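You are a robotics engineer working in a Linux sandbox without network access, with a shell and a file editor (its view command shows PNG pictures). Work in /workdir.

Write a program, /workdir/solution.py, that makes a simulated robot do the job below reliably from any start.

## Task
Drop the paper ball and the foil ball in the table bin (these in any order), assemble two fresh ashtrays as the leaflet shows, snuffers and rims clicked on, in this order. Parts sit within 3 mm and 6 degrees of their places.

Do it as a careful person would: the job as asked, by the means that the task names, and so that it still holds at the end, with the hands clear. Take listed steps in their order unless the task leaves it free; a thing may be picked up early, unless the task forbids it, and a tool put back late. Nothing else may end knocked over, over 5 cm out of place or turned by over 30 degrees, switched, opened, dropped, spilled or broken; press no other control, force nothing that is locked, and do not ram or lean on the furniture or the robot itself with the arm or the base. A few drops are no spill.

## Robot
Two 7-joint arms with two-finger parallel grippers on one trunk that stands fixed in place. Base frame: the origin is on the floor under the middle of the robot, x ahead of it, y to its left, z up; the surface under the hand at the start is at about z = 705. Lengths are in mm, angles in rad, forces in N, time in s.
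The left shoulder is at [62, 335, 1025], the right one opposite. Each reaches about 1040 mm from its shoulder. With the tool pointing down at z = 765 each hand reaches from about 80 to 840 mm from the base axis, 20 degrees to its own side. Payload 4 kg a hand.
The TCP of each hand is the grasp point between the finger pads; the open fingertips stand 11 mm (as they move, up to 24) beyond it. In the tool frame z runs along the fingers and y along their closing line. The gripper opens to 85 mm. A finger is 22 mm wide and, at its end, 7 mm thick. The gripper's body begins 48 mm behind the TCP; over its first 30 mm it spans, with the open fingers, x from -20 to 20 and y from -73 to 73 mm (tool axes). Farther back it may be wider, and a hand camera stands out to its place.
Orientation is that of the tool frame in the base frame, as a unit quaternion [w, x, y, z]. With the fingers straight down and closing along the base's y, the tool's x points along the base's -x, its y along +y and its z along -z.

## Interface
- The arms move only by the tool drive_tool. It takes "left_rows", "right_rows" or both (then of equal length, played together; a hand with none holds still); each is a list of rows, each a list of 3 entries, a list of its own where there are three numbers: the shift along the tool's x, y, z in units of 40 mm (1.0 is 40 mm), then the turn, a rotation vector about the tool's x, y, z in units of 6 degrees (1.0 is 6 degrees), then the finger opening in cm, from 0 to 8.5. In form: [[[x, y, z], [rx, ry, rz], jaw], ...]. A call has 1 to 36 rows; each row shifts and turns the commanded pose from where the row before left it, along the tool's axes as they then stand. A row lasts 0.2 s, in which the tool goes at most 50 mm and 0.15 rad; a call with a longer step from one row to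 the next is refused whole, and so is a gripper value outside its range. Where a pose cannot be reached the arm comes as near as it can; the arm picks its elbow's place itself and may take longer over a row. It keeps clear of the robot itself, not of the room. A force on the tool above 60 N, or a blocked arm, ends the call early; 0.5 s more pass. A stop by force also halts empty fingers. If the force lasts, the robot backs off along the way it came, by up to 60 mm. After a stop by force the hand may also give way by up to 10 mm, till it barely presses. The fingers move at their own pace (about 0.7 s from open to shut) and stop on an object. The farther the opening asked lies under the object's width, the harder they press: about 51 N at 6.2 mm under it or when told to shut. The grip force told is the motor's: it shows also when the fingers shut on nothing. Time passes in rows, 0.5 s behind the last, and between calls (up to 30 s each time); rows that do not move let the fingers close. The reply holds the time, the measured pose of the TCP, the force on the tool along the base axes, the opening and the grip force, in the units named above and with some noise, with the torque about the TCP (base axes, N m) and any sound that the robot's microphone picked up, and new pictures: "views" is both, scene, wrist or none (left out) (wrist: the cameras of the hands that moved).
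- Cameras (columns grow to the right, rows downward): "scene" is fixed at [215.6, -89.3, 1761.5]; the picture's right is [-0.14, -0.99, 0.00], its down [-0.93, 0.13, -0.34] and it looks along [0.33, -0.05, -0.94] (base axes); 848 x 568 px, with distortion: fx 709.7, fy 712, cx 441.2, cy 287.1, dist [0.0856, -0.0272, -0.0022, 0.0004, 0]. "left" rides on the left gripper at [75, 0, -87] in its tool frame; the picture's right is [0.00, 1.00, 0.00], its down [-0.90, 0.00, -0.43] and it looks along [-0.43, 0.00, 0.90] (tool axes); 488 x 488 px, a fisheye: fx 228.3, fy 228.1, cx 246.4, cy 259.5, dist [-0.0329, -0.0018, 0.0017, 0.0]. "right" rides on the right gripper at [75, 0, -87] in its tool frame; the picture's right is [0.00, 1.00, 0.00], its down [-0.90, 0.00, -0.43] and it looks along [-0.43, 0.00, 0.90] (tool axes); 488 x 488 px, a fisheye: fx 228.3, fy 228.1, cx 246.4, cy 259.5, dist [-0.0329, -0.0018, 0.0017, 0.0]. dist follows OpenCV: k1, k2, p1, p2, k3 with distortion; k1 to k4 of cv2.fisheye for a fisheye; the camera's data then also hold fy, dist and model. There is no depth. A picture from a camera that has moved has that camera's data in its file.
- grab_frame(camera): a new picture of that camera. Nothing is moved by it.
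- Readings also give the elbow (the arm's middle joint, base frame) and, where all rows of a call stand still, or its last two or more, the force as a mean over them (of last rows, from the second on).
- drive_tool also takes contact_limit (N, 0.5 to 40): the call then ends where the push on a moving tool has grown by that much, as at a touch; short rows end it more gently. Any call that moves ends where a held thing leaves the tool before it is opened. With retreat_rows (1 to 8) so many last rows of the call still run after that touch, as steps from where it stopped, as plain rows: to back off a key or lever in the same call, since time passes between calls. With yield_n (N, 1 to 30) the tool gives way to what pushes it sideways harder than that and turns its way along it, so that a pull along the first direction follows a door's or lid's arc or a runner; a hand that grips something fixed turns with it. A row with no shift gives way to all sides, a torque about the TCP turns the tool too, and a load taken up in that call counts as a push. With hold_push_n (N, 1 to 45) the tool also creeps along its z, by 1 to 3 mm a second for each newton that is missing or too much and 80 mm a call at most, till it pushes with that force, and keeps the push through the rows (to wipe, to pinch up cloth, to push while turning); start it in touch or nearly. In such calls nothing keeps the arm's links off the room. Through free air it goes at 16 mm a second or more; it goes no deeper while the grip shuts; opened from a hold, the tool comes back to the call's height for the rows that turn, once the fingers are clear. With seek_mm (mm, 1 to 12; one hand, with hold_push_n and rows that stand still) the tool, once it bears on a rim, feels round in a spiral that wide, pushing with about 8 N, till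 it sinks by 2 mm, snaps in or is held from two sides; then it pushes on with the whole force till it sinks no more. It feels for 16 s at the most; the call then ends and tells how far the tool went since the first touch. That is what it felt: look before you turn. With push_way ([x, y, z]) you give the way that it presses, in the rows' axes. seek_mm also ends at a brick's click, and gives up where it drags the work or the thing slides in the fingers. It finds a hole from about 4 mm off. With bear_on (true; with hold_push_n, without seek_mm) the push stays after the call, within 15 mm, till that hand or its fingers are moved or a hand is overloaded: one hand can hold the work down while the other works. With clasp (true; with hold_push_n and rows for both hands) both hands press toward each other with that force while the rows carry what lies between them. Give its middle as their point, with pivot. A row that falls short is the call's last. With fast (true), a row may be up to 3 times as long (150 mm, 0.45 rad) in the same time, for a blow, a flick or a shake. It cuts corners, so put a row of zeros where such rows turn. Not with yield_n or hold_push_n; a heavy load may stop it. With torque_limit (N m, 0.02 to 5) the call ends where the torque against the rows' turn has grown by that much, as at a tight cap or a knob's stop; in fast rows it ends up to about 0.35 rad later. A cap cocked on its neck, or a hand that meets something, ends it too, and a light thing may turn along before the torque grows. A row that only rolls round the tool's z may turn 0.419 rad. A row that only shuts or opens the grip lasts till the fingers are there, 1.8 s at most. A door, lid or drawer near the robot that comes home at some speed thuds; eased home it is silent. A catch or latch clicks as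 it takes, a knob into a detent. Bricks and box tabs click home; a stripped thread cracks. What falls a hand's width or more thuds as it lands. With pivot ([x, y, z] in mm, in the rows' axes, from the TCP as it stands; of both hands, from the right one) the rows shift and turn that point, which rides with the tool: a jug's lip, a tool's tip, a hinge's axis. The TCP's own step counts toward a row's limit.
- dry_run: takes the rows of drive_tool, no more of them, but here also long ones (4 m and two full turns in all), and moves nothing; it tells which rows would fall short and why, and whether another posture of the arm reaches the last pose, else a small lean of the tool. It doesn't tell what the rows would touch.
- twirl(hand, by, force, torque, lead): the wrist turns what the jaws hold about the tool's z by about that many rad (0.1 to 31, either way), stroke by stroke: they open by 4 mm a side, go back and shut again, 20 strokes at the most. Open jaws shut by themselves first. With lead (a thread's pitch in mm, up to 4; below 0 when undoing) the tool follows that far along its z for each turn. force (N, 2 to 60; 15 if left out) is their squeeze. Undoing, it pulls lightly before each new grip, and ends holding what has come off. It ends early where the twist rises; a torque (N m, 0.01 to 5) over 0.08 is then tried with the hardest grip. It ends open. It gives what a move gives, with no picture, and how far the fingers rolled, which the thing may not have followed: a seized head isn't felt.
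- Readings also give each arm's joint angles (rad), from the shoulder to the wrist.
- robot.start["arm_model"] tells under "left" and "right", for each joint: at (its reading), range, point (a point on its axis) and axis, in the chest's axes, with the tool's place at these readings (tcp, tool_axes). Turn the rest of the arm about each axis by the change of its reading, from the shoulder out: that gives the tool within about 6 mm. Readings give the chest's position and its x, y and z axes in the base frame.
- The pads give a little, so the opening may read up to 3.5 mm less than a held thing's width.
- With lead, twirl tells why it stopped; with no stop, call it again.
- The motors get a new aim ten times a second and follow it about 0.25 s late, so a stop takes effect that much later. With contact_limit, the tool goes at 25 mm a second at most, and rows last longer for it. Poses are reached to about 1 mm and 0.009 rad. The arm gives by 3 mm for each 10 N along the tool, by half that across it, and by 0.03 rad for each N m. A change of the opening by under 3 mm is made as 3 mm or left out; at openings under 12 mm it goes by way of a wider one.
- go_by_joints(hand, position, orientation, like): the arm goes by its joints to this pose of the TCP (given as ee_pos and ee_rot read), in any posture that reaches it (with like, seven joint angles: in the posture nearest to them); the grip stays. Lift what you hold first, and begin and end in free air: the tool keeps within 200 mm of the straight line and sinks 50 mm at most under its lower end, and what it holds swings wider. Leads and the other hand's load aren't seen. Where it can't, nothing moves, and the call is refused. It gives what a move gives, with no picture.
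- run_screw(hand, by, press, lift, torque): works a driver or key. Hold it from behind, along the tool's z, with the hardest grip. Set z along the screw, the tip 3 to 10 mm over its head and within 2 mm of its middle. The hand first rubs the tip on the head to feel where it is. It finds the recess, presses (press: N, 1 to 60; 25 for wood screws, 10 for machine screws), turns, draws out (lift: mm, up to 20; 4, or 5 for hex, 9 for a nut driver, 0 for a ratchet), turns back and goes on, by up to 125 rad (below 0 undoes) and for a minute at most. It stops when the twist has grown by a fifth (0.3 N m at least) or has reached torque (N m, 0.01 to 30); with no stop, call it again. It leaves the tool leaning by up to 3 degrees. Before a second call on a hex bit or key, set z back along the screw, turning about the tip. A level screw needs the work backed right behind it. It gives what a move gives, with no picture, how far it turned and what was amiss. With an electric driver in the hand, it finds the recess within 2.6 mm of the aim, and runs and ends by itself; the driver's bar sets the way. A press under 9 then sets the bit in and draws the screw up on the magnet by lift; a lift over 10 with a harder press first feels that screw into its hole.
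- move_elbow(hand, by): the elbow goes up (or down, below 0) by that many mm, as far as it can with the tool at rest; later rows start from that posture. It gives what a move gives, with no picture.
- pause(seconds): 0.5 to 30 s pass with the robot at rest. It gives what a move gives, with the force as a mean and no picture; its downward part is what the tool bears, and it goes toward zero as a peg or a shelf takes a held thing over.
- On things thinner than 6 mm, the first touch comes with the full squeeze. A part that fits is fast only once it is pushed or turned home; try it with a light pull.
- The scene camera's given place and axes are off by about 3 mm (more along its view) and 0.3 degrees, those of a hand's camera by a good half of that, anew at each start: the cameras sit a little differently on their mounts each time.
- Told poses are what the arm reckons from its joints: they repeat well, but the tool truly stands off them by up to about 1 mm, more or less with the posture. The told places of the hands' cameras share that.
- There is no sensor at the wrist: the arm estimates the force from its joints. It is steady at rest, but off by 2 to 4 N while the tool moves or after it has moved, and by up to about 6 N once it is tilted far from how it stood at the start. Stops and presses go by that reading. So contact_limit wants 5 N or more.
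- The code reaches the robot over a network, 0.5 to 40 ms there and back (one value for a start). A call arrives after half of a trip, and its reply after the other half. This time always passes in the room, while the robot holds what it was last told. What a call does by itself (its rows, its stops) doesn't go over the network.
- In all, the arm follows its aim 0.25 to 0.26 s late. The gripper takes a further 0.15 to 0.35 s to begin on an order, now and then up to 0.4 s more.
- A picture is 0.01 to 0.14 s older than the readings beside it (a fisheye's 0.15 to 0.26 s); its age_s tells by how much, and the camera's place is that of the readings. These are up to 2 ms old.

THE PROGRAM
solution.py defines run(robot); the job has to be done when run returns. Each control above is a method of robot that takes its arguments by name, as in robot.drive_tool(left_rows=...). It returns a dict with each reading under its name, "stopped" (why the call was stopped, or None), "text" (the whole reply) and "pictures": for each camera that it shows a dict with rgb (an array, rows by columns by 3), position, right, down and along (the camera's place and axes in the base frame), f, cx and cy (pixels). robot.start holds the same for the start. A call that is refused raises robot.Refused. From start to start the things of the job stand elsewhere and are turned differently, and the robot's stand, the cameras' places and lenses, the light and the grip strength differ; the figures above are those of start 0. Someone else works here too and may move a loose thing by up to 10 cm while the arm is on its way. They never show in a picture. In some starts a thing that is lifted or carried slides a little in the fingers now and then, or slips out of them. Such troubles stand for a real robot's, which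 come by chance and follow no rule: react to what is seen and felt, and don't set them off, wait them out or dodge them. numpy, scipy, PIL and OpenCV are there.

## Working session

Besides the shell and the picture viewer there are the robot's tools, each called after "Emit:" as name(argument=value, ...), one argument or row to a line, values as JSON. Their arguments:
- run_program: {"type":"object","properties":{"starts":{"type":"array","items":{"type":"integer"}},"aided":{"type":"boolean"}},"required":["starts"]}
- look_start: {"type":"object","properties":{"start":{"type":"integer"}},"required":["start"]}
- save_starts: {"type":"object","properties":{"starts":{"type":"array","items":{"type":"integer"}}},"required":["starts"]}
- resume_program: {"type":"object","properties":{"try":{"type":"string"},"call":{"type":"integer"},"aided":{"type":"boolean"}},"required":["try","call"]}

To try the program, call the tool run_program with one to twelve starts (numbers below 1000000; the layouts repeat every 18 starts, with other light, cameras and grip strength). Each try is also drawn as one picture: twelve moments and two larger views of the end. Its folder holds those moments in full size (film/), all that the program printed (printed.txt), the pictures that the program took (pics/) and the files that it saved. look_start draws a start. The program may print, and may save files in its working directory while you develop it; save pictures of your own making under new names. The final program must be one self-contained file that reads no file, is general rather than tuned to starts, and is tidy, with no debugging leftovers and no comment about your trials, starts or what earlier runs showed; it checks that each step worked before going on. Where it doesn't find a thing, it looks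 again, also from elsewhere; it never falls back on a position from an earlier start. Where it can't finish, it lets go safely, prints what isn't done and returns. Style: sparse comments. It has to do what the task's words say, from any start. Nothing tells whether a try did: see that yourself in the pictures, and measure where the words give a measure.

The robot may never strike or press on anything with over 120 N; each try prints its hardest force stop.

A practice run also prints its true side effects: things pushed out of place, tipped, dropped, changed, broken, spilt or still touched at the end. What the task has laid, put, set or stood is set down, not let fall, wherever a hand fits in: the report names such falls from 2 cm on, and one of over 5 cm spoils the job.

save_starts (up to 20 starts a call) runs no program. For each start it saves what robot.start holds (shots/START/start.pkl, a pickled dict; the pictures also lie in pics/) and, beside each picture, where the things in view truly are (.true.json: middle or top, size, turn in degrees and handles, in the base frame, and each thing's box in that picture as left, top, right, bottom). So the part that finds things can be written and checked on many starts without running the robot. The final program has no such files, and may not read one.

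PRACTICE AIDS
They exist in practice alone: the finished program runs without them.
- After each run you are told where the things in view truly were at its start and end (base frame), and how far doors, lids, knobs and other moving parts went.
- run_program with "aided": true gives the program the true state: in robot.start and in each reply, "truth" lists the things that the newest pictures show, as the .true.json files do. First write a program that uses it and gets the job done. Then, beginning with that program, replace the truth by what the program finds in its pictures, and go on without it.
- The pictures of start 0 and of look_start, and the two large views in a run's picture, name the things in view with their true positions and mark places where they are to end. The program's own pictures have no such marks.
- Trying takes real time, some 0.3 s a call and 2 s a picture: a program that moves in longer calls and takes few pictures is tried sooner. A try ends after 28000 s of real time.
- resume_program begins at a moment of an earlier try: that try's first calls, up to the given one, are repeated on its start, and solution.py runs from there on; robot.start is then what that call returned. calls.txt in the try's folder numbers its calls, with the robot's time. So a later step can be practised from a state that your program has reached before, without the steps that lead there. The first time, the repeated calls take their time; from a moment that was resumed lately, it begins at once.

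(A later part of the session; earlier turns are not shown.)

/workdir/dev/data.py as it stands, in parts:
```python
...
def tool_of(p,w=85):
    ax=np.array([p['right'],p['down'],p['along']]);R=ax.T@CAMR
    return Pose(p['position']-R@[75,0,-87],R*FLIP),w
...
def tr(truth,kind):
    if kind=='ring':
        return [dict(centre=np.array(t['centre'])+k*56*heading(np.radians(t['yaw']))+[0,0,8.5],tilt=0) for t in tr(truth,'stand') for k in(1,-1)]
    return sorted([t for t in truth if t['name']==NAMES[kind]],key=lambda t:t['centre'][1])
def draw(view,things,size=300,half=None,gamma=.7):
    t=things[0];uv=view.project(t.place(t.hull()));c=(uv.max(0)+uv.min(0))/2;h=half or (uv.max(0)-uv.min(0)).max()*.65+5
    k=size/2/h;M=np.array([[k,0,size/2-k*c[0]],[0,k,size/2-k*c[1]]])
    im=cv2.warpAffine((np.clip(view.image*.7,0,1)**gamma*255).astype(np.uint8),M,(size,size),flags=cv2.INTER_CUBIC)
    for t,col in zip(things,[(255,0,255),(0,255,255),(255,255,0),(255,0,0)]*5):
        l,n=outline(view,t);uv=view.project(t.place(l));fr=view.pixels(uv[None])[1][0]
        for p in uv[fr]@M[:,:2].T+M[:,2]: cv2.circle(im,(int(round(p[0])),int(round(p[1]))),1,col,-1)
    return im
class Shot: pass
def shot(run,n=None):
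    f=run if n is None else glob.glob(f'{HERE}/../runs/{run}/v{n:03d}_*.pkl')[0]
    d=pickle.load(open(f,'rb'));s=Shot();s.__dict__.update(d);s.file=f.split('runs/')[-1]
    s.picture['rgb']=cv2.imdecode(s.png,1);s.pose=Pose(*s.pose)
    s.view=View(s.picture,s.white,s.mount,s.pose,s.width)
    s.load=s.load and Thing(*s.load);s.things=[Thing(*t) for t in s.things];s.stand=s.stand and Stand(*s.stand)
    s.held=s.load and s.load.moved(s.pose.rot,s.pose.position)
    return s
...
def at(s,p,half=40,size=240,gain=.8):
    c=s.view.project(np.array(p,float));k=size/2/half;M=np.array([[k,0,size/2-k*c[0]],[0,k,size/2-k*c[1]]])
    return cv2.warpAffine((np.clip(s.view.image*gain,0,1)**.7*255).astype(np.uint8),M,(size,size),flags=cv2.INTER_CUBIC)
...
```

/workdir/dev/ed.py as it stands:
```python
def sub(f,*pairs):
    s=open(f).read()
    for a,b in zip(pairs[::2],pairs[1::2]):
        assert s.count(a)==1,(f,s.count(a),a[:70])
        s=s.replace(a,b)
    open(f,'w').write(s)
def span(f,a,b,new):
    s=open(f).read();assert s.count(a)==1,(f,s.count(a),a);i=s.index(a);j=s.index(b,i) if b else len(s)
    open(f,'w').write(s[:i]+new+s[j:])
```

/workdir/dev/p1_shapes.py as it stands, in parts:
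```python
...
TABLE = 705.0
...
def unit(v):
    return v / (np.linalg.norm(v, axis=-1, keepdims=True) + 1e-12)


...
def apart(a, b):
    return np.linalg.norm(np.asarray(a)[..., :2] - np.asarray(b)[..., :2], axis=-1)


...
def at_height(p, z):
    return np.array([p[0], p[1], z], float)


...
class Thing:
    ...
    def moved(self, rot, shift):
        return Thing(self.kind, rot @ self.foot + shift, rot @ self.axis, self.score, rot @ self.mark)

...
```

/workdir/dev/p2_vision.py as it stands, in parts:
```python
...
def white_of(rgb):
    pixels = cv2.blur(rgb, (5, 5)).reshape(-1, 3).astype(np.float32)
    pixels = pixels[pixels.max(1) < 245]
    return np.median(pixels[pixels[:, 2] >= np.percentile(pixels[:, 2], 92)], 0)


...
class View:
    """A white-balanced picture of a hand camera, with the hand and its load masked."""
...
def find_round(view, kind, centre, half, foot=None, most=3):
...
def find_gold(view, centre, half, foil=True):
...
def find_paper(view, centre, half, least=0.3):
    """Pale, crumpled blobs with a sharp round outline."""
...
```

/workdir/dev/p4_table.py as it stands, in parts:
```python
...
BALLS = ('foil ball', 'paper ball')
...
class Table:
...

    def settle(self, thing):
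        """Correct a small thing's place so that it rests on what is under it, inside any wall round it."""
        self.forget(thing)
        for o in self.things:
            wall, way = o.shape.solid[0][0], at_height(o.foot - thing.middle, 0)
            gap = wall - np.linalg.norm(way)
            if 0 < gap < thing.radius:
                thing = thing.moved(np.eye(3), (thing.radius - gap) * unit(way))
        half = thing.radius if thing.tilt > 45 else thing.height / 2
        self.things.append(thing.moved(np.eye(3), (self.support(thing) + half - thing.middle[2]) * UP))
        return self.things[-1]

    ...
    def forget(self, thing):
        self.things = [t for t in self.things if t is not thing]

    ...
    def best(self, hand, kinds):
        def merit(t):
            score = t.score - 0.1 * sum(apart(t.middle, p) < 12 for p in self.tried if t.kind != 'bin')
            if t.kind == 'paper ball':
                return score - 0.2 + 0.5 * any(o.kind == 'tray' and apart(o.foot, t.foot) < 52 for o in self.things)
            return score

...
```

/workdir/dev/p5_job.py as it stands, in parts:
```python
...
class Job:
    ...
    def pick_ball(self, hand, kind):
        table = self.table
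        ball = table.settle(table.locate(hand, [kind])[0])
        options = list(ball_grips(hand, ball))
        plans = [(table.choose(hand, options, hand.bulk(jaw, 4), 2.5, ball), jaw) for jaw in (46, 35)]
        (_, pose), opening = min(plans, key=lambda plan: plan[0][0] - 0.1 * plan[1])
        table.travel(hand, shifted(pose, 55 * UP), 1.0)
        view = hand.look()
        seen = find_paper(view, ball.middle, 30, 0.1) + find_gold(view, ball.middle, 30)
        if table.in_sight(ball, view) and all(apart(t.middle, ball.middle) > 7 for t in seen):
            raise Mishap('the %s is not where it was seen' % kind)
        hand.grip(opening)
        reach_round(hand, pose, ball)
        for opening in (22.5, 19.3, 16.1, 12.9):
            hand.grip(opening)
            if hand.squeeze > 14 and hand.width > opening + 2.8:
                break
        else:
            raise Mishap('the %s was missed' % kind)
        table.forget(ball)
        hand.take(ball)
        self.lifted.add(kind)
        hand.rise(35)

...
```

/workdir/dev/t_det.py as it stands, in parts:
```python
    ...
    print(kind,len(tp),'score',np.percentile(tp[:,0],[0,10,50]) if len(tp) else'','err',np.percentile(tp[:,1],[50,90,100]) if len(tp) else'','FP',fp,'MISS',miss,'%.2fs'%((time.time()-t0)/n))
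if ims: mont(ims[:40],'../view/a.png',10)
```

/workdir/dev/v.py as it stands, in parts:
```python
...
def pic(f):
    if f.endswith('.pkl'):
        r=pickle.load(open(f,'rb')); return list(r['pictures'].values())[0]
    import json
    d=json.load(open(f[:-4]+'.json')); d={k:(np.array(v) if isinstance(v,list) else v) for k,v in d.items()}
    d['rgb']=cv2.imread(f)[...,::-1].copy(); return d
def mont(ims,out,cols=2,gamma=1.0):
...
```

View /workdir/runs/026_start214/film.png

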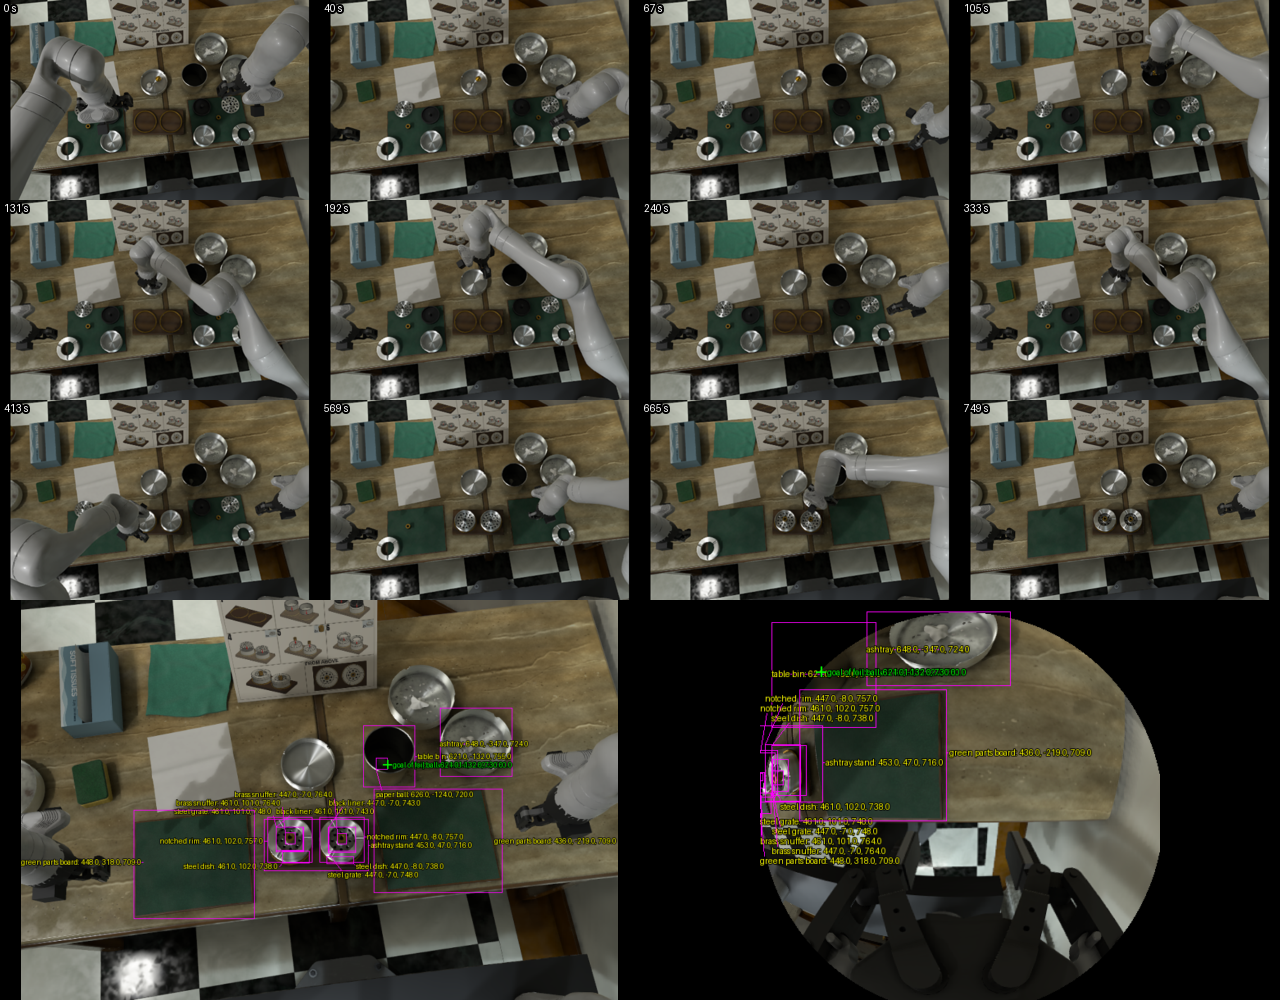

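```bash
cd /workdir/dev && cat v.py; cat > t_214.py <<'E'
from data import *
d='../runs/026_start214/pics/'
W=white_of(pic(d+'000_right.png')['rgb']);print(W)
ims=[]
P=np.array([629,67,719.])
for f in sorted(glob.glob(d+'*_right.png'))[1:62]:
    p=pic(f);v=View(p,W,np.zeros(6),*tool_of(p))
    centre, half = at_height(v.position, TABLE + 14), 0.8 * (v.position[2] - TABLE)
    if apart(centre,P)>half: print(f[-13:-4],v.position.round(),'-');continue
    F=find_paper(v,centre,half,0.05)
    T=find_round(v,'tray',centre,half)
    print(f[-13:-4],v.position.round(),'ball',[round(t.score,2) for t in F if apart(t.foot,P)<14],'other',[(t.foot[:2].round(),round(t.score,2)) for t in F if apart(t.foot,P)>=14 and t.score>.25],'tray',[(t.foot[:2].round(),round(t.score,2)) for t in T])
    s=Shot();s.view=v;im=at(s,P,55,240);cv2.putText(im,f[-13:-10],(3,15),0,.5,(255,0,0));ims.append(im)
mont(ims[:25],'../view/a.png',5)
E
python3 t_214.py
```

```text
import pickle,sys,numpy as np,cv2
def pic(f):
    if f.endswith('.pkl'):
        r=pickle.load(open(f,'rb')); return list(r['pictures'].values())[0]
    import json
    d=json.load(open(f[:-4]+'.json')); d={k:(np.array(v) if isinstance(v,list) else v) for k,v in d.items()}
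    d['rgb']=cv2.imread(f)[...,::-1].copy(); return d
def mont(ims,out,cols=2,gamma=1.0):
    h=max(i.shape[0] for i in ims);w=max(i.shape[1] for i in ims)
    rows=(len(ims)+cols-1)//cols
    M=np.zeros((rows*h,cols*w,3),np.uint8)
    for k,i in enumerate(ims):
        if i.ndim==2:i=np.dstack([i]*3)
        M[k//cols*h:k//cols*h+i.shape[0],k%cols*w:k%cols*w+i.shape[1]]=np.clip(i,0,255)
    M=(255*(M/255.)**gamma).astype(np.uint8)
    cv2.imwrite(out,M[...,::-1])
def crop(im,x0,y0,x1,y1,s): return cv2.resize(im[y0:y1,x0:x1],None,fx=s,fy=s,interpolation=cv2.INTER_CUBIC)
[139. 144. 134.]
007_right [480.  -1. 967.] ball [np.float64(0.95)] other [] tray [(array([636.,  43.]), np.float64(0.5))]
011_right [581. -46. 996.] ball [np.float64(0.92)] other [(array([ 508., -254.]), np.float64(0.43)), (array([ 486., -254.]), np.float64(0.49))] tray [(array([639.,  43.]), np.float64(0.64)), (array([ 641., -321.]), np.float64(0.52))]
015_right [465.   7. 880.] -
018_right [479.  73. 921.] ball [np.float64(0.24)] other [] tray [(array([636.,  46.]), np.float64(0.52))]
022_right [414.  59. 881.] -
026_right [ 452. -244.  996.] -
047_right [ 372. -342.  956.] -
050_right [ 493. -344.  955.] -
054_right [ 372. -193.  955.] -
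057_right [ 491. -195.  957.] -
061_right [ 613. -342.  955.] -
064_right [ 612. -192.  955.] -
068_right [ 618. -131.  936.] -
071_right [654.  23. 890.] ball [np.float64(0.79)] other [] tray [(array([640.,  44.]), np.float64(0.77))]
075_right [712. -25. 879.] ball [np.float64(0.93)] other [] tray [(array([641.,  45.]), np.float64(0.6))]
084_right [ 694. -130.  934.] -
091_right [ 618. -132.  931.] -
094_right [ 618. -133.  935.] -
098_right [627.  66. 891.] ball [np.float64(0.96)] other [] tray [(array([641.,  44.]), np.float64(0.86))]
101_right [683.  19. 878.] ball [np.float64(0.57)] other [] tray [(array([641.,  44.]), np.float64(0.83))]
116_right [ 619. -132.  936.] -
119_right [622. -39. 890.] ball [] other [(array([667.,  -3.]), np.float64(0.78))] tray [(array([640.,  44.]), np.float64(0.84))]
122_right [666.  -3. 891.] ball [] other [(array([664.,  -4.]), np.float64(0.98))] tray [(array([641.,  44.]), np.float64(0.86))]
127_right [694. -55. 878.] ball [] other [(array([665.,  -3.]), np.float64(0.79))] tray [(array([643.,  42.]), np.float64(0.67))]
132_right [ 619. -135.  934.] -
136_right [660.   4. 891.] ball [] other [(array([663.,  -2.]), np.float64(0.99))] tray [(array([640.,  44.]), np.float64(0.89))]
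139_right [620.  75. 878.] ball [] other [(array([667.,  -7.]), np.float64(0.49))] tray [(array([641.,  45.]), np.float64(0.72))]
145_right [ 618. -134.  936.] -
149_right [660.   4. 891.] ball [] other [(array([666.,  -4.]), np.float64(0.99))] tray [(array([641.,  44.]), np.float64(0.86))]
152_right [632.  81. 878.] ball [] other [(array([670.,  -4.]), np.float64(0.33))] tray [(array([641.,  44.]), np.float64(0.79))]
158_right [ 618. -134.  935.] -
161_right [661.   3. 891.] ball [] other [(array([665.,  -5.]), np.float64(0.88))] tray [(array([640.,  44.]), np.float64(0.88))]
165_right [ 611. -193.  955.] -
168_right [ 492. -193.  955.] -
171_right [612. -44. 957.] ball [] other [(array([666.,  -5.]), np.float64(0.66))] tray [(array([640.,  43.]), np.float64(0.75))]
175_right [492. -44. 956.] ball [] other [(array([648.,   2.]), np.float64(0.43))] tray []
178_right [652.   4. 890.] ball [] other [(array([663.,  -5.]), np.float64(1.04))] tray [(array([640.,  44.]), np.float64(0.86))]
181_right [664.  -7. 891.] ball [] other [(array([663.,  -5.]), np.float64(0.92))] tray [(array([640.,  44.]), np.float64(0.9))]
184_right [ 711. -193.  956.] -
188_right [662.   3. 891.] ball [] other [(array([666.,  -3.]), np.float64(0.91))] tray [(array([640.,  44.]), np.float64(0.89))]
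191_right [ 614. -343.  955.] -
194_right [ 372. -193.  956.] -
198_right [ 492. -344.  955.] -
201_right [711. -42. 956.] ball [] other [(array([665.,  -5.]), np.float64(0.96))] tray [(array([641.,  44.]), np.float64(0.72)), (array([ 771., -222.]), np.float64(0.52))]
204_right [373. -43. 955.] -
208_right [ 711. -344.  956.] -
211_right [ 372. -345.  957.] -
214_right [613.  97. 955.] ball [] other [(array([666.,  -6.]), np.float64(0.48))] tray [(array([641.,  45.]), np.float64(0.85))]
218_right [492.  97. 955.] ball [] other [] tray [(array([637.,  46.]), np.float64(0.74))]
221_right [711.  96. 956.] ball [] other [(array([895., 153.]), np.float64(0.57)), (array([925., -52.]), np.float64(0.5)), (array([874., -40.]), np.float64(0.44))] tray [(array([642.,  46.]), np.float64(0.78))]
224_right [372.  95. 956.] -
227_right [613. 236. 956.] ball [] other [(array([539., 384.]), np.float64(0.76)), (array([568., 344.]), np.float64(0.45)), (array([576., 362.]), np.float64(0.53)), (array([530., 368.]), np.float64(0.4)), (array([536., 350.]), np.float64(0.33))] tray [(array([640.,  50.]), np.float64(0.77))]
231_right [492. 236. 956.] -
234_right [712. 237. 955.] ball [] other [(array([586., 363.]), np.float64(0.38)), (array([574., 377.]), np.float64(0.27))] tray []
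237_right [372. 236. 956.] -
240_right [667.  -5. 875.] ball [] other [(array([664.,  -4.]), np.float64(0.78))] tray [(array([640.,  44.]), np.float64(0.9))]
244_right [663.  -5. 891.] ball [] other [(array([665.,  -6.]), np.float64(0.95))] tray [(array([641.,  44.]), np.float64(0.9))]
247_right [682. -61. 879.] ball [] other [(array([664.,  -2.]), np.float64(0.87))] tray [(array([642.,  41.]), np.float64(0.7))]
252_right [ 618. -134.  936.] -
256_right [659.   2. 890.] ball [] other [(array([663.,  -3.]), np.float64(0.95))] tray [(array([641.,  44.]), np.float64(0.88))]
259_right [695. -55. 879.] ball [] other [(array([664.,  -1.]), np.float64(0.79))] tray [(array([643.,  42.]), np.float64(0.7))]
```

View /workdir/view/a.png

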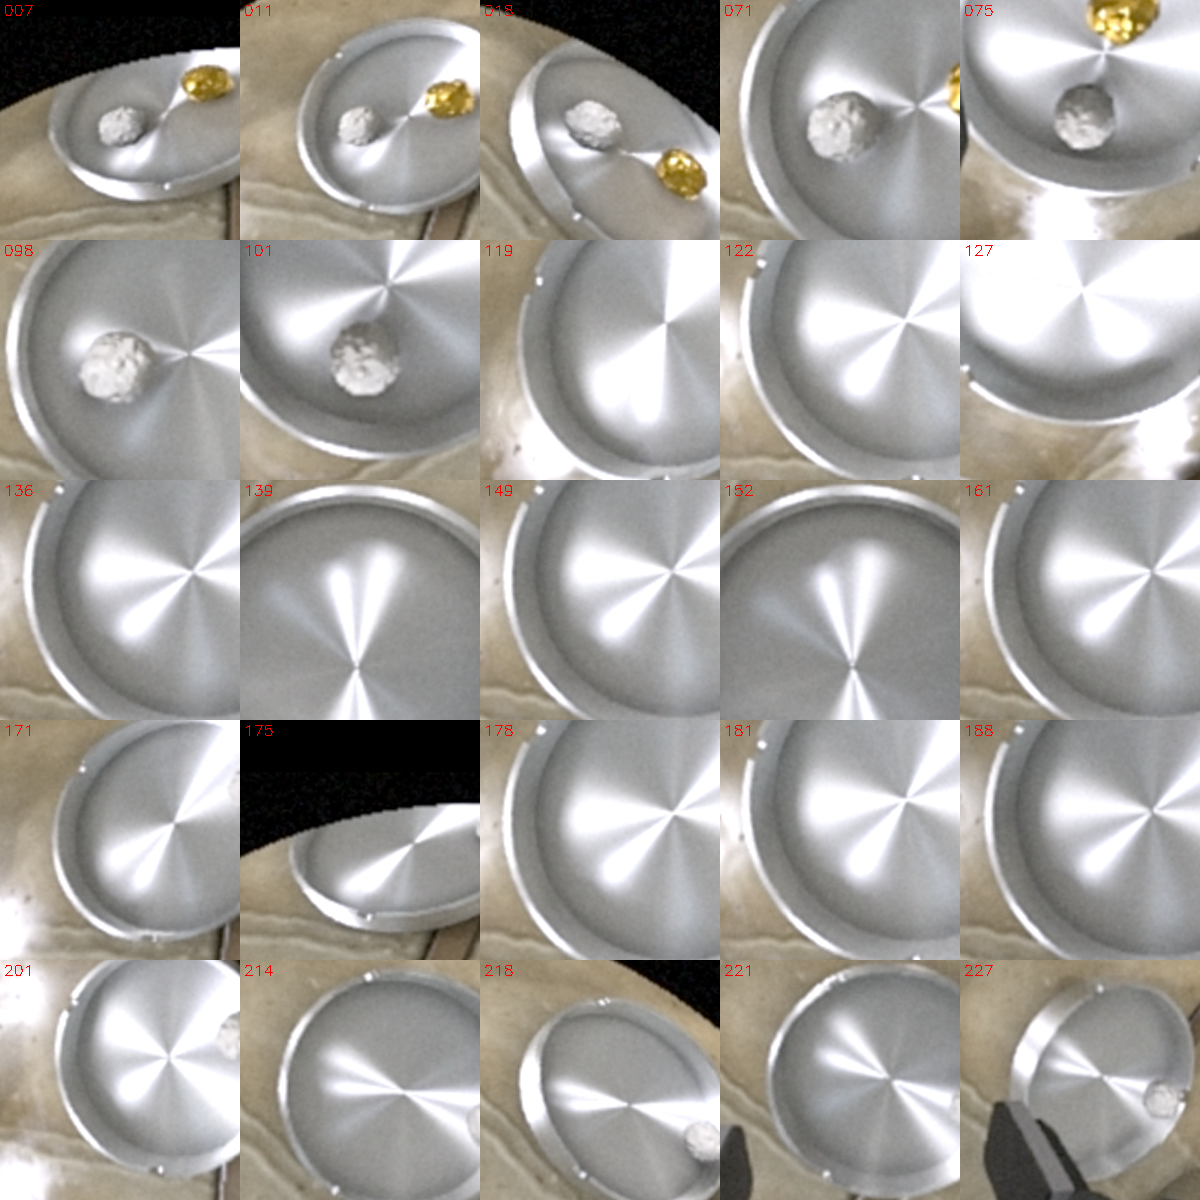

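```bash
cd /workdir/dev && cat > t_214.py <<'E'
from data import *
d='../runs/026_start214/pics/'
W=white_of(pic(d+'000_right.png')['rgb'])
ims=[];rays=[]
P=np.array([665,-4,719.])
for f in sorted(glob.glob(d+'*_right.png'))[1:]:
    n=int(f[-13:-10])
    if not 118<n<330 or 162<n<243:continue
    p=pic(f);v=View(p,W,np.zeros(6),*tool_of(p))
    centre, half = at_height(v.position, TABLE + 14), 0.8 * (v.position[2] - TABLE)
    if apart(centre,P)>110: continue
    F=find_paper(v,centre,half,0.2)
    print(n,v.position.round(),'tcp',tool_of(p)[0].position.round(),[(t.foot[:2].round(),round(float(t.score),2)) for t in F])
    s=Shot();s.view=v;im=at(s,P,45,240);cv2.putText(im,f[-13:-10],(3,15),0,.5,(255,0,0));ims.append(im)
mont(ims[:20],'../view/a.png',5)
E
python3 t_214.py; sed -n '101,160p;247,290p' ../runs/026_start214/calls.txt | awk '{printf "%s:%s%s ",$1,$2,substr($4,1,1)}'
```

```text
119 [622. -39. 890.] tcp [546. -39. 804.] [(array([667.,  -3.]), 0.78)]
122 [666.  -3. 891.] tcp [591.  -3. 804.] [(array([664.,  -4.]), 0.98)]
127 [694. -55. 878.] tcp [657.  10. 791.] [(array([665.,  -3.]), 0.79)]
136 [660.   4. 891.] tcp [586. -10. 804.] [(array([663.,  -2.]), 0.99)]
139 [620.  75. 878.] tcp [656.  10. 791.] [(array([667.,  -7.]), 0.49)]
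149 [660.   4. 891.] tcp [586.  -9. 804.] [(array([666.,  -4.]), 0.99)]
152 [632.  81. 878.] tcp [656.  10. 791.] [(array([670.,  -4.]), 0.33)]
161 [661.   3. 891.] tcp [586. -10. 804.] [(array([665.,  -5.]), 0.88)]
244 [663.  -5. 891.] tcp [588.  -5. 803.] [(array([665.,  -6.]), 0.95)]
247 [682. -61. 879.] tcp [657.   9. 792.] [(array([664.,  -2.]), 0.87)]
256 [659.   2. 890.] tcp [585. -12. 803.] [(array([663.,  -3.]), 0.95)]
259 [695. -55. 879.] tcp [657.  10. 792.] [(array([664.,  -1.]), 0.79)]
270 [670. -88. 934.] tcp [ 612. -136.  847.] [(array([ 732., -190.]), 0.21), (array([ 502., -251.]), 0.45)]
101:147.0g 102:152.3d 103:153.1d 104:153.8d 105:153.9g 106:155.0d 107:156.4d 108:159.4d 109:160.1d 110:160.2g 111:162.8d 112:163.6d 113:163.6g 114:170.4d 115:171.2d 116:171.2g 117:172.4d 118:173.7d 119:177.3d 120:178.1d 121:178.1g 122:180.7d 123:181.5d 124:181.5g 125:188.4d 126:189.1d 127:189.2g 128:190.3d 129:191.7d 130:195.1d 131:195.8d 132:195.9g 133:199.2d 134:200.7d 135:200.7g 136:203.3d 137:204.0d 138:204.1g 139:206.5d 140:207.2d 141:207.2g 142:210.2d 143:210.9d 144:211.0g 145:213.4d 146:214.1d 147:214.1g 148:216.9d 149:217.6d 150:217.7g 151:219.6d 152:220.3d 153:220.4g 154:223.1d 155:223.8d 156:223.9g 157:227.4d 158:228.2d 159:228.2g 160:232.2d 247:360.1d 248:362.5d 249:364.2d 250:365.1d 251:367.4d 252:368.1d 253:368.2g 254:370.1d 255:370.8d 256:371.6d 257:373.9d 258:375.4d 259:376.3d 260:378.9d 261:379.6d 262:379.6g 263:382.4d 264:385.1d 265:385.8d 266:385.8g 267:387.6d 268:388.4d 269:388.4g 270:390.4d 271:391.2d 272:393.5d 273:395.3d 274:396.0d 275:400.2d 276:400.9d 277:401.0g 278:402.9d 279:403.6d 280:404.3d 281:405.1d 282:407.3d 283:408.6d 284:409.4d 285:413.2d 286:413.9d 287:414.0g 288:416.6d 289:419.1d 290:419.8d 
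```

View /workdir/view/a.png

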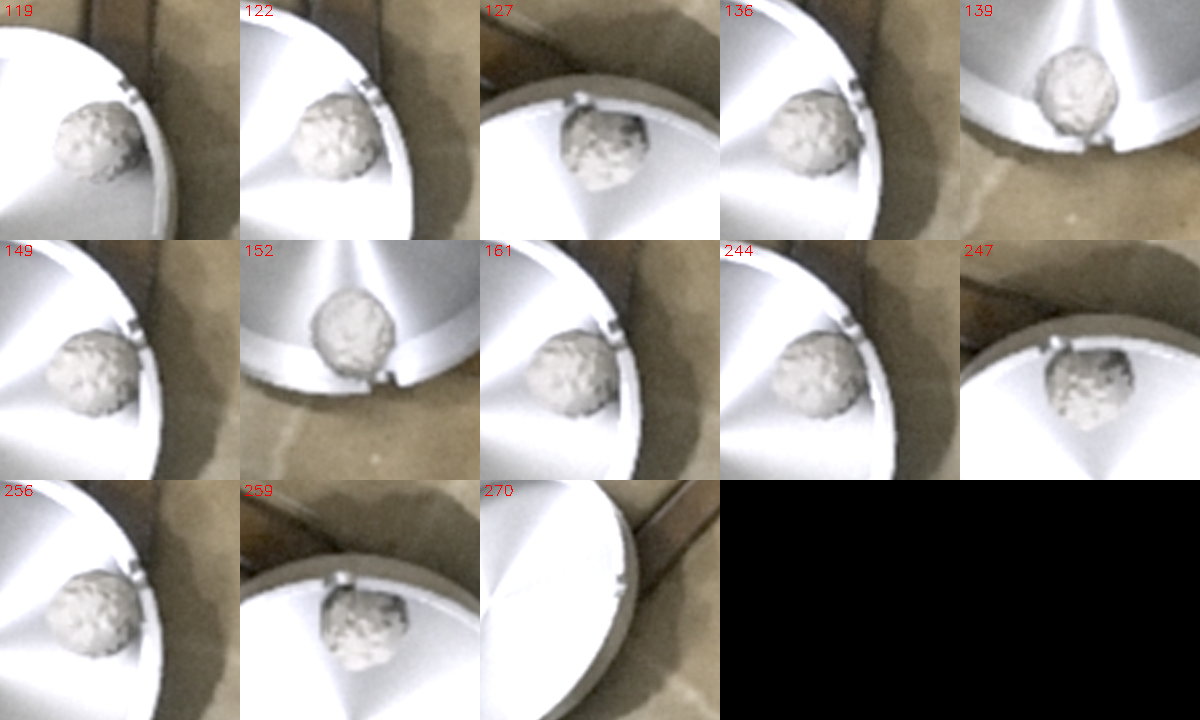

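```bash
cd /workdir/dev && sed -n '78,101p' ../runs/026_start214/calls.txt | awk '{printf "%s:%s%s ",$1,$2,substr($4,1,1)}'; echo; cat > t_tray.py <<'E'
from data import *
out=set()
for d in sorted(glob.glob('../runs/0[12]*')):
  for f in sorted(glob.glob(d+'/v*_locate.pkl')):
    D=pickle.load(open(f,'rb'))
    if 'pick_ball' not in D['tags']:continue
    T=tr(D['truth'],'tray')
    if not T:continue
    for k in BALLS:
        for b in tr(D['truth'],k):
            r=apart(b['centre'],T[0]['centre'])
            if 38<r<62 and (d,k,round(r)) not in out and apart(D['picture']['position'],b['centre'])<20:
                out.add((d,k,round(r)));s=shot(f);c=at_height(s.view.position,TABLE+14)
                F=[t for t in (find_paper(s.view,c,140) if k=='paper ball' else find_gold(s.view,c,140)) if apart(t.foot,b['centre'])<15]
                R=find_round(s.view,'tray',c,140)
                print(s.file,k,'true r %.1f z %.0f'%(r,b['centre'][2]),T[0]['size'],'seen r',[round(float(apart(t.foot,T[0]['centre'])),1) for t in F],'tray err',[(t.foot-T[0]['centre'])[:2].round(1) for t in R[:1]])
E
python3 t_tray.py
cat > t_214.py <<'E'
from data import *
d='../runs/026_start214/pics/'
W=white_of(pic(d+'000_right.png')['rgb']);ims=[]
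for n in (98,122,181):
    p=pic(d+'%03d_right.png'%n);v=View(p,W,np.zeros(6),*tool_of(p));v.image=v.image
    c=at_height(v.position,TABLE+14)
    T=find_round(v,'tray',c,140)[:1]+find_paper(v,c,140)
    v.image=v.image*.7
    ims.append(draw(v,T,450))
mont(ims,'../view/a.png',3)
E
python3 t_214.py
```

```text
78:118.2d 79:118.9d 80:118.9g 81:122.2d 82:123.0d 83:123.0g 84:124.8d 85:128.1d 86:129.9d 87:131.4d 88:133.0d 89:133.9d 90:135.8d 91:137.0d 92:137.7d 93:140.5d 94:141.2d 95:141.3g 96:143.5d 97:144.3d 98:144.3g 99:146.2d 100:146.9d 101:147.0g 
011_start44/v011_locate.pkl foil ball true r 45.5 z 720 [125.0, 125.0, 24.0] seen r [45.3] tray err [array([-0.8, -0.4])]
011_start47/v011_locate.pkl foil ball true r 43.9 z 720 [125.0, 125.0, 24.0] seen r [43.4] tray err [array([-0.3,  0.5])]
012_start58/v011_locate.pkl foil ball true r 45.3 z 720 [125.0, 125.0, 24.0] seen r [45.5] tray err [array([ 0.2, -0.8])]
012_start64/v019_locate.pkl paper ball true r 46.6 z 718 [125.0, 125.0, 24.0] seen r [54.5] tray err [array([ 0.6, -0.9])]
013_start62/v012_locate.pkl foil ball true r 45.5 z 720 [125.0, 125.0, 24.0] seen r [46.4, 45.9] tray err [array([ 0.6, -0.1])]
013_start66/v016_locate.pkl foil ball true r 41.0 z 719 [125.0, 125.0, 24.0] seen r [42.6] tray err [array([-1. ,  0.7])]
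014_start62/v012_locate.pkl foil ball true r 45.5 z 720 [125.0, 125.0, 24.0] seen r [45.6] tray err [array([0.4, 0.1])]
014_start62/v030_locate.pkl paper ball true r 45.7 z 721 [125.0, 125.0, 24.0] seen r [46.4] tray err [array([0.9, 0.3])]
014_start63/v021_locate.pkl paper ball true r 47.0 z 721 [125.0, 125.0, 24.0] seen r [47.8] tray err [array([-0.5, -1.5])]
016_start77/v021_locate.pkl paper ball true r 39.6 z 721 [125.0, 125.0, 24.0] seen r [41.3] tray err [array([-1.3, -0.1])]
016_start80/v012_locate.pkl foil ball true r 45.5 z 720 [125.0, 125.0, 24.0] seen r [45.3, 45.3] tray err [array([-0.2,  0.7])]
017_start101/v012_locate.pkl foil ball true r 43.9 z 720 [125.0, 125.0, 24.0] seen r [44.2] tray err [array([-0.3,  0.3])]
021_start137/v012_locate.pkl foil ball true r 43.9 z 720 [125.0, 125.0, 24.0] seen r [44.6] tray err [array([ 0.6, -0. ])]
022_start148/v012_locate.pkl foil ball true r 45.3 z 720 [125.0, 125.0, 24.0] seen r [44.5] tray err [array([0.3, 0.3])]
022_start152/v013_locate.pkl foil ball true r 45.5 z 720 [125.0, 125.0, 24.0] seen r [45.7] tray err [array([-0.4, -0.3])]
023_start166/v012_locate.pkl foil ball true r 45.3 z 720 [125.0, 125.0, 24.0] seen r [46.9] tray err [array([ 0.2, -2.2])]
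023_start170/v012_locate.pkl foil ball true r 45.5 z 720 [125.0, 125.0, 24.0] seen r [44.8, 43.9] tray err [array([0.4, 0.7])]
024_start188/v012_locate.pkl foil ball true r 45.5 z 720 [125.0, 125.0, 24.0] seen r [45.5] tray err [array([ 0.8, -0.9])]
025_start188/v012_locate.pkl foil ball true r 45.5 z 720 [125.0, 125.0, 24.0] seen r [46.5] tray err [array([ 0.7, -0.8])]
```

View /workdir/view/a.png

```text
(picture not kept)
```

```bash
cd /workdir/dev && python3 - <<'E'
from ed import sub
sub('p4_table.py','''    def settle(self, thing):
        """Correct a small thing's place so that it rests on what is under it, inside any wall round it."""
        self.forget(thing)
        for o in self.things:
            wall, way = o.shape.solid[0][0], at_height(o.foot - thing.middle, 0)
            gap = wall - np.linalg.norm(way)
            if 0 < gap < thing.radius:
                thing = thing.moved(np.eye(3), (thing.radius - gap) * unit(way))
        half =''','''    def off_walls(self, thing):
        """A small thing, shifted so that it lies inside any wall round it."""
        for o in self.things:
            wall, way = o.shape.solid[0][0], at_height(o.foot - thing.middle, 0)
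            gap = wall - np.linalg.norm(way)
            if 0 < gap < thing.radius:
                thing = thing.moved(np.eye(3), (thing.radius - gap) * unit(way))
        return thing

    def settle(self, thing):
        """Correct a small thing's place so that it rests on what is under it."""
        self.forget(thing)
        thing = self.off_walls(thing)
        half =''',"apart(o.foot, t.foot) < 52 for o in self.things)","apart(o.foot, t.foot) < 56 for o in self.things)")
sub('p5_job.py',"all(apart(t.middle, ball.middle) > 7 for t in seen)","all(apart(table.off_walls(t).middle, ball.middle) > 7 for t in seen)")
E
diff bak3/p4_table.py p4_table.py | head -40; diff bak3/p5_job.py p5_job.py
cd ../runs; for s in 181 185 188 194 197; do echo "== $s"; n=$(grep -n "INJECT" 025_start$s/log.txt | tail -1 | cut -d: -f1); tail -n +$n 025_start$s/log.txt | head -17 | cut -c1-170; done
```

```text
64,66c64,65
<     def settle(self, thing):
<         """Correct a small thing's place so that it rests on what is under it, inside any wall round it."""
<         self.forget(thing)
---
>     def off_walls(self, thing):
>         """A small thing, shifted so that it lies inside any wall round it."""
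71a71,76
>         return thing
> 
>     def settle(self, thing):
>         """Correct a small thing's place so that it rests on what is under it."""
>         self.forget(thing)
>         thing = self.off_walls(thing)
190c195
<                 return score - 0.2 + 0.5 * any(o.kind == 'tray' and apart(o.foot, t.foot) < 52 for o in self.things)
---
>                 return score - 0.2 + 0.5 * any(o.kind == 'tray' and apart(o.foot, t.foot) < 56 for o in self.things)
162c162
<         if table.in_sight(ball, view) and all(apart(t.middle, ball.middle) > 7 for t in seen):
---
>         if table.in_sight(ball, view) and all(apart(table.off_walls(t).middle, ball.middle) > 7 for t in seen):
== 181
 300.1 c207 INJECT late 59.58430392850728
 301.6 c208  grip 19.5 19.5 0.0
 301.6 c208 MISHAP the x
 308.1 c213  look 44 locate left [570.5  12.3 892.4] yaw -50 twist -0.35 [ 0.3  0.8 -0.4  1.5  0.4  0.9  0.1]
 308.1 c213 askew []
 311.6 c216  look 45 locate left [618.   -9.9 958.5] yaw -50 twist -0.35 [ 0.3  0.8 -0.4  1.2  0.3  1.1  0.1]
 314.5 c219  look 46 locate left [498.9 -12.2 957.3] yaw -50 twist -0.23 [ 0.4  0.6 -0.4  1.6  0.3  0.9 -0. ]
 317.7 c222  look 47 locate left [617.9 136.9 957.9] yaw -30 twist -0.22 [ 0.1  0.7 -0.3  1.5  0.2  1.   0. ]
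 320.6 c225  look 48 locate left [497.8 137.8 957.6] yaw -30 twist -0.12 [ 0.1  0.5 -0.4  1.9  0.2  0.8 -0.1]
 324.4 c228  look 49 locate left [738.2 -11.4 956.7] yaw -30 twist -0.05 [ 0.4  1.1 -0.3  0.6  0.2  1.5 -0. ]
 327.9 c231  look 50 locate left [ 618.4 -152.5  957.1] yaw -30 twist 0.22 [ 0.6  1.  -0.3  0.8  0.2  1.4 -0.3]
 330.7 c234  look 51 locate left [ 498.2 -152.9  957.9] yaw -30 twist 0.36 [ 0.7  0.8 -0.3  1.2  0.2  1.1 -0.5]
 334.8 c237  look 52 locate left [737.6 137.8 959.5] yaw -30 twist -0.27 [ 0.1  0.9 -0.3  1.   0.2  1.3  0.1]
 338.8 c240  look 53 locate left [ 735.6 -152.1  957.6] yaw -30 twist 0.11 [ 0.5  1.1 -0.2  0.8  0.3  0.8 -0.2]
 342.2 c243  look 54 locate left [837.7 -11.4 956.6] yaw -30 twist -0.11 [ 0.3  1.2 -0.3  0.7  0.3  0.9  0. ]
 346.4 c246  look 55 locate left [618.2 286.9 958.5] yaw -20 twist -0.31 [-0.2  0.6 -0.3  1.6  0.2  0.9  0.1]
 349.2 c249  look 56 locate left [497.7 287.4 957.1] yaw -20 twist -0.28 [-0.2  0.4 -0.3  2.   0.2  0.7  0.1]
== 185
 319.8 c227 INJECT late 7.362127845648126
 321.3 c228  grip 29.6 29.7 0.0
 321.3 c228 MISHAP the x
 328.2 c233  look 46 finish_part right [ 569.8 -155.6  898.5] yaw 30 twist 0.22 [-0.   0.7 -0.5  1.7  0.5  0.8 -0.2]
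 328.2 c233 seated None
 330.4 c236  look 47 locate right [ 569.5 -162.5  889.3] yaw 30 twist 0.23 [-0.1  0.8 -0.5  1.7  0.5  0.8 -0.2]
 330.4 c236 askew []
 330.4 c236 askew []
 336.0 c239  look 48 locate right [ 490.5 -190.4  953.6] yaw 30 twist 0.24 [-0.2  0.5 -0.6  2.   0.4  0.8 -0.1]
 338.8 c242  look 49 locate right [ 609.  -189.1  955. ] yaw 30 twist 0.31 [-0.1  0.7 -0.6  1.6  0.4  1.  -0. ]
 342.0 c245  look 50 locate right [488.5 -50.3 954. ] yaw 30 twist -0.07 [ 0.2  0.6 -0.6  1.8  0.4  0.9 -0.5]
 345.6 c248  look 51 locate right [ 489.9 -338.9  954.1] yaw 10 twist 0.23 [-0.5  0.4 -0.5  2.   0.3  0.7 -0.1]
 349.2 c251  look 52 locate right [608.9 -48.4 953.4] yaw 10 twist -0.34 [ 0.2  0.8 -0.5  1.4  0.4  1.1 -0.6]
 352.7 c254  look 53 locate right [ 609.5 -339.9  954.4] yaw 10 twist 0.21 [-0.4  0.7 -0.5  1.6  0.4  0.9 -0.1]
 355.9 c257  look 54 locate right [ 729.9 -189.1  953.2] yaw 10 twist -0.04 [ 0.   0.9 -0.5  1.1  0.4  1.2 -0.3]
 359.0 c260  look 55 locate right [729.4 -48.2 954. ] yaw 10 twist -0.25 [ 0.3  1.  -0.4  0.8  0.4  1.3 -0.4]
 362.7 c263  look 56 locate right [ 728.5 -339.7  954.1] yaw 10 twist 0.20 [-0.3  0.9 -0.5  1.1  0.4  1.2 -0. ]
== 188
 332.8 c238 INJECT late 38.21281826314595
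 334.3 c239  grip 19.8 20.4 0.1
 334.3 c239 MISHAP the x
 339.9 c244  look 47 finish_part left [377.  -41.2 897.4] yaw -60 twist -0.21 [ 0.7  0.6 -0.2  1.9  0.2  0.6  0. ]
 339.9 c244 seated None
 342.1 c247  look 48 locate left [357.8  -8.5 888.1] yaw -60 twist -0.23 [ 0.7  0.6 -0.2  2.   0.2  0.6  0. ]
 342.1 c247 askew liner [363.7 -13.2 779.1] tilt 15.9 sc 0.63 ERR [ 1.7 -4.2  6.1] true tilt 0 yaw -160.0
 342.1 c247 askew []
 342.1 c247 located liner [363.7 -13.2 779.1] tilt 15.9 sc 0.63 ERR [ 1.7 -4.2  6.1] true tilt 0 yaw -160.0
 346.6 c250  look 49 pick_part left [421.4 -90.2 930.3] yaw -60 twist -0.19 [ 0.7  0.8 -0.2  1.4  0.1  1.3  0.2]
 346.6 c250 measured liner [363.8 -13.1 779.1] tilt 15.9 sc 0.39 ERR [ 1.8 -4.1  6.1] true tilt 0 yaw -160.0
 346.6 c250 MISHAP the liner is not where it was seen
 350.8 c255  look 50 locate left [414.7  -7.6 952.6] yaw -60 twist -0.33 [ 0.5  0.5 -0.2  1.8  0.2  0.8  0.2]
 353.6 c258  look 51 locate left [295.3  -7.  953.9] yaw -60 twist -0.10 [ 0.7  0.4 -0.3  2.1  0.1  0.7 -0. ]
 356.7 c261  look 52 locate left [ 414.5 -148.   953.7] yaw -60 twist -0.13 [ 0.8  0.7 -0.2  1.5  0.2  1.  -0. ]
 359.4 c264  look 53 locate left [ 294.5 -147.5  952.8] yaw -60 twist 0.08 [ 1.   0.6 -0.2  1.7  0.2  0.9 -0.2]
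 363.0 c267  look 54 locate left [413.8 142.3 952. ] yaw -40 twist -0.24 [ 0.3  0.3 -0.1  2.1  0.1  0.7  0.2]
== 194
 293.0 c206 INJECT late 54.87325799890199
 294.3 c207  grip 20.0 20.5 0.1
 294.3 c207 MISHAP the x
 300.6 c212  look 44 locate left [520.3   2.  891.5] yaw -50 twist -0.28 [ 0.5  0.7 -0.2  1.7  0.1  0.8  0.2]
 300.6 c212 askew []
 303.9 c215  look 45 locate left [561.3 -18.8 956.3] yaw -50 twist -0.29 [ 0.5  0.7 -0.2  1.4  0.1  1.   0.2]
 306.8 c218  look 46 locate left [441.3 -17.8 956. ] yaw -50 twist -0.15 [ 0.6  0.5 -0.2  1.8  0.1  0.8  0. ]
 309.8 c221  look 47 locate left [561.8 131.7 955.4] yaw -40 twist -0.36 [ 0.2  0.6 -0.1  1.7  0.1  0.9  0.3]
 312.6 c224  look 48 locate left [442.2 131.6 956.2] yaw -40 twist -0.25 [ 0.3  0.4 -0.2  2.1  0.1  0.7  0.2]
 316.2 c227  look 49 locate left [680.3 -19.3 955.9] yaw -40 twist -0.20 [ 0.4  0.9 -0.1  0.9  0.1  1.3  0.2]
 319.5 c230  look 50 locate left [ 561.5 -158.7  956.5] yaw -40 twist 0.09 [ 0.7  0.9 -0.1  1.   0.1  1.2 -0.1]
 322.3 c233  look 51 locate left [ 440.5 -158.8  955.7] yaw -40 twist 0.24 [ 0.9  0.7 -0.1  1.4  0.1  1.  -0.3]
 326.5 c236  look 52 locate left [681.6 133.3 955.8] yaw -30 twist -0.23 [ 0.2  0.8 -0.1  1.2  0.1  1.1  0.2]
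 330.2 c239  look 53 locate left [ 679.7 -158.8  955.4] yaw -30 twist 0.16 [ 0.7  1.1 -0.1  0.7  0.1  1.2 -0.2]
 333.2 c242  look 54 locate left [780.6 -17.7 957. ] yaw -30 twist -0.07 [ 0.4  1.  -0.1  0.8  0.1  1.   0.1]
 337.3 c245  look 55 locate left [560.6 281.  957.1] yaw -20 twist -0.28 [ 0.   0.5 -0.1  1.8  0.   0.8  0.3]
 340.1 c248  look 56 locate left [441.2 281.4 956.4] yaw -20 twist -0.26 [ 0.   0.3 -0.1  2.2  0.   0.6  0.2]
== 197
 499.4 c354 INJECT late 11.638036335851158
 501.2 c355  grip 28.4 28.4 0.2
 501.2 c355 MISHAP the x
 507.4 c360  look 61 finish_part right [ 563.8 -110.3  903. ] yaw 40 twist 0.31 [ 0.   0.8 -0.6  1.7  0.5  0.8 -0.1]
 507.4 c360 seated None
 509.6 c363  look 62 locate right [ 570.3 -119.8  893.7] yaw 40 twist 0.34 [ 0.   0.8 -0.5  1.7  0.5  0.8 -0.1]
 509.6 c363 askew []
 509.6 c363 askew []
 514.8 c366  look 63 locate right [ 481.2 -144.   959.1] yaw 40 twist 0.33 [-0.1  0.5 -0.6  2.   0.4  0.8 -0.1]
 517.6 c369  look 64 locate right [ 601.2 -144.5  958.9] yaw 30 twist 0.21 [-0.   0.7 -0.6  1.6  0.4  1.  -0.1]
 520.7 c372  look 65 locate right [ 480.1 -294.4  959.4] yaw 20 twist 0.30 [-0.4  0.4 -0.6  2.1  0.3  0.7 -0. ]
 524.3 c375  look 66 locate right [481.3  -4.5 959.2] yaw 30 twist -0.17 [ 0.3  0.6 -0.6  1.7  0.4  0.9 -0.5]
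 528.0 c378  look 67 locate right [ 602.  -295.3  957.5] yaw 20 twist 0.31 [-0.3  0.7 -0.5  1.7  0.4  0.9 -0. ]
 533.1 c381  look 68 locate right [600.5  -4.4 960.5] yaw 20 twist -0.23 [ 0.3  0.8 -0.5  1.3  0.4  1.1 -0.5]
 536.5 c384  look 69 locate right [ 720.2 -145.3  958.4] yaw 20 twist 0.07 [ 0.   0.9 -0.5  1.1  0.4  1.2 -0.2]
 539.7 c387  look 70 locate right [ 720.3 -294.2  958.5] yaw 20 twist 0.32 [-0.2  0.9 -0.5  1.2  0.4  1.2  0. ]
 543.5 c390  look 71 locate right [721.6  -4.5 958.7] yaw 20 twist -0.13 [ 0.3  1.1 -0.5  0.8  0.4  1.4 -0.3]
```

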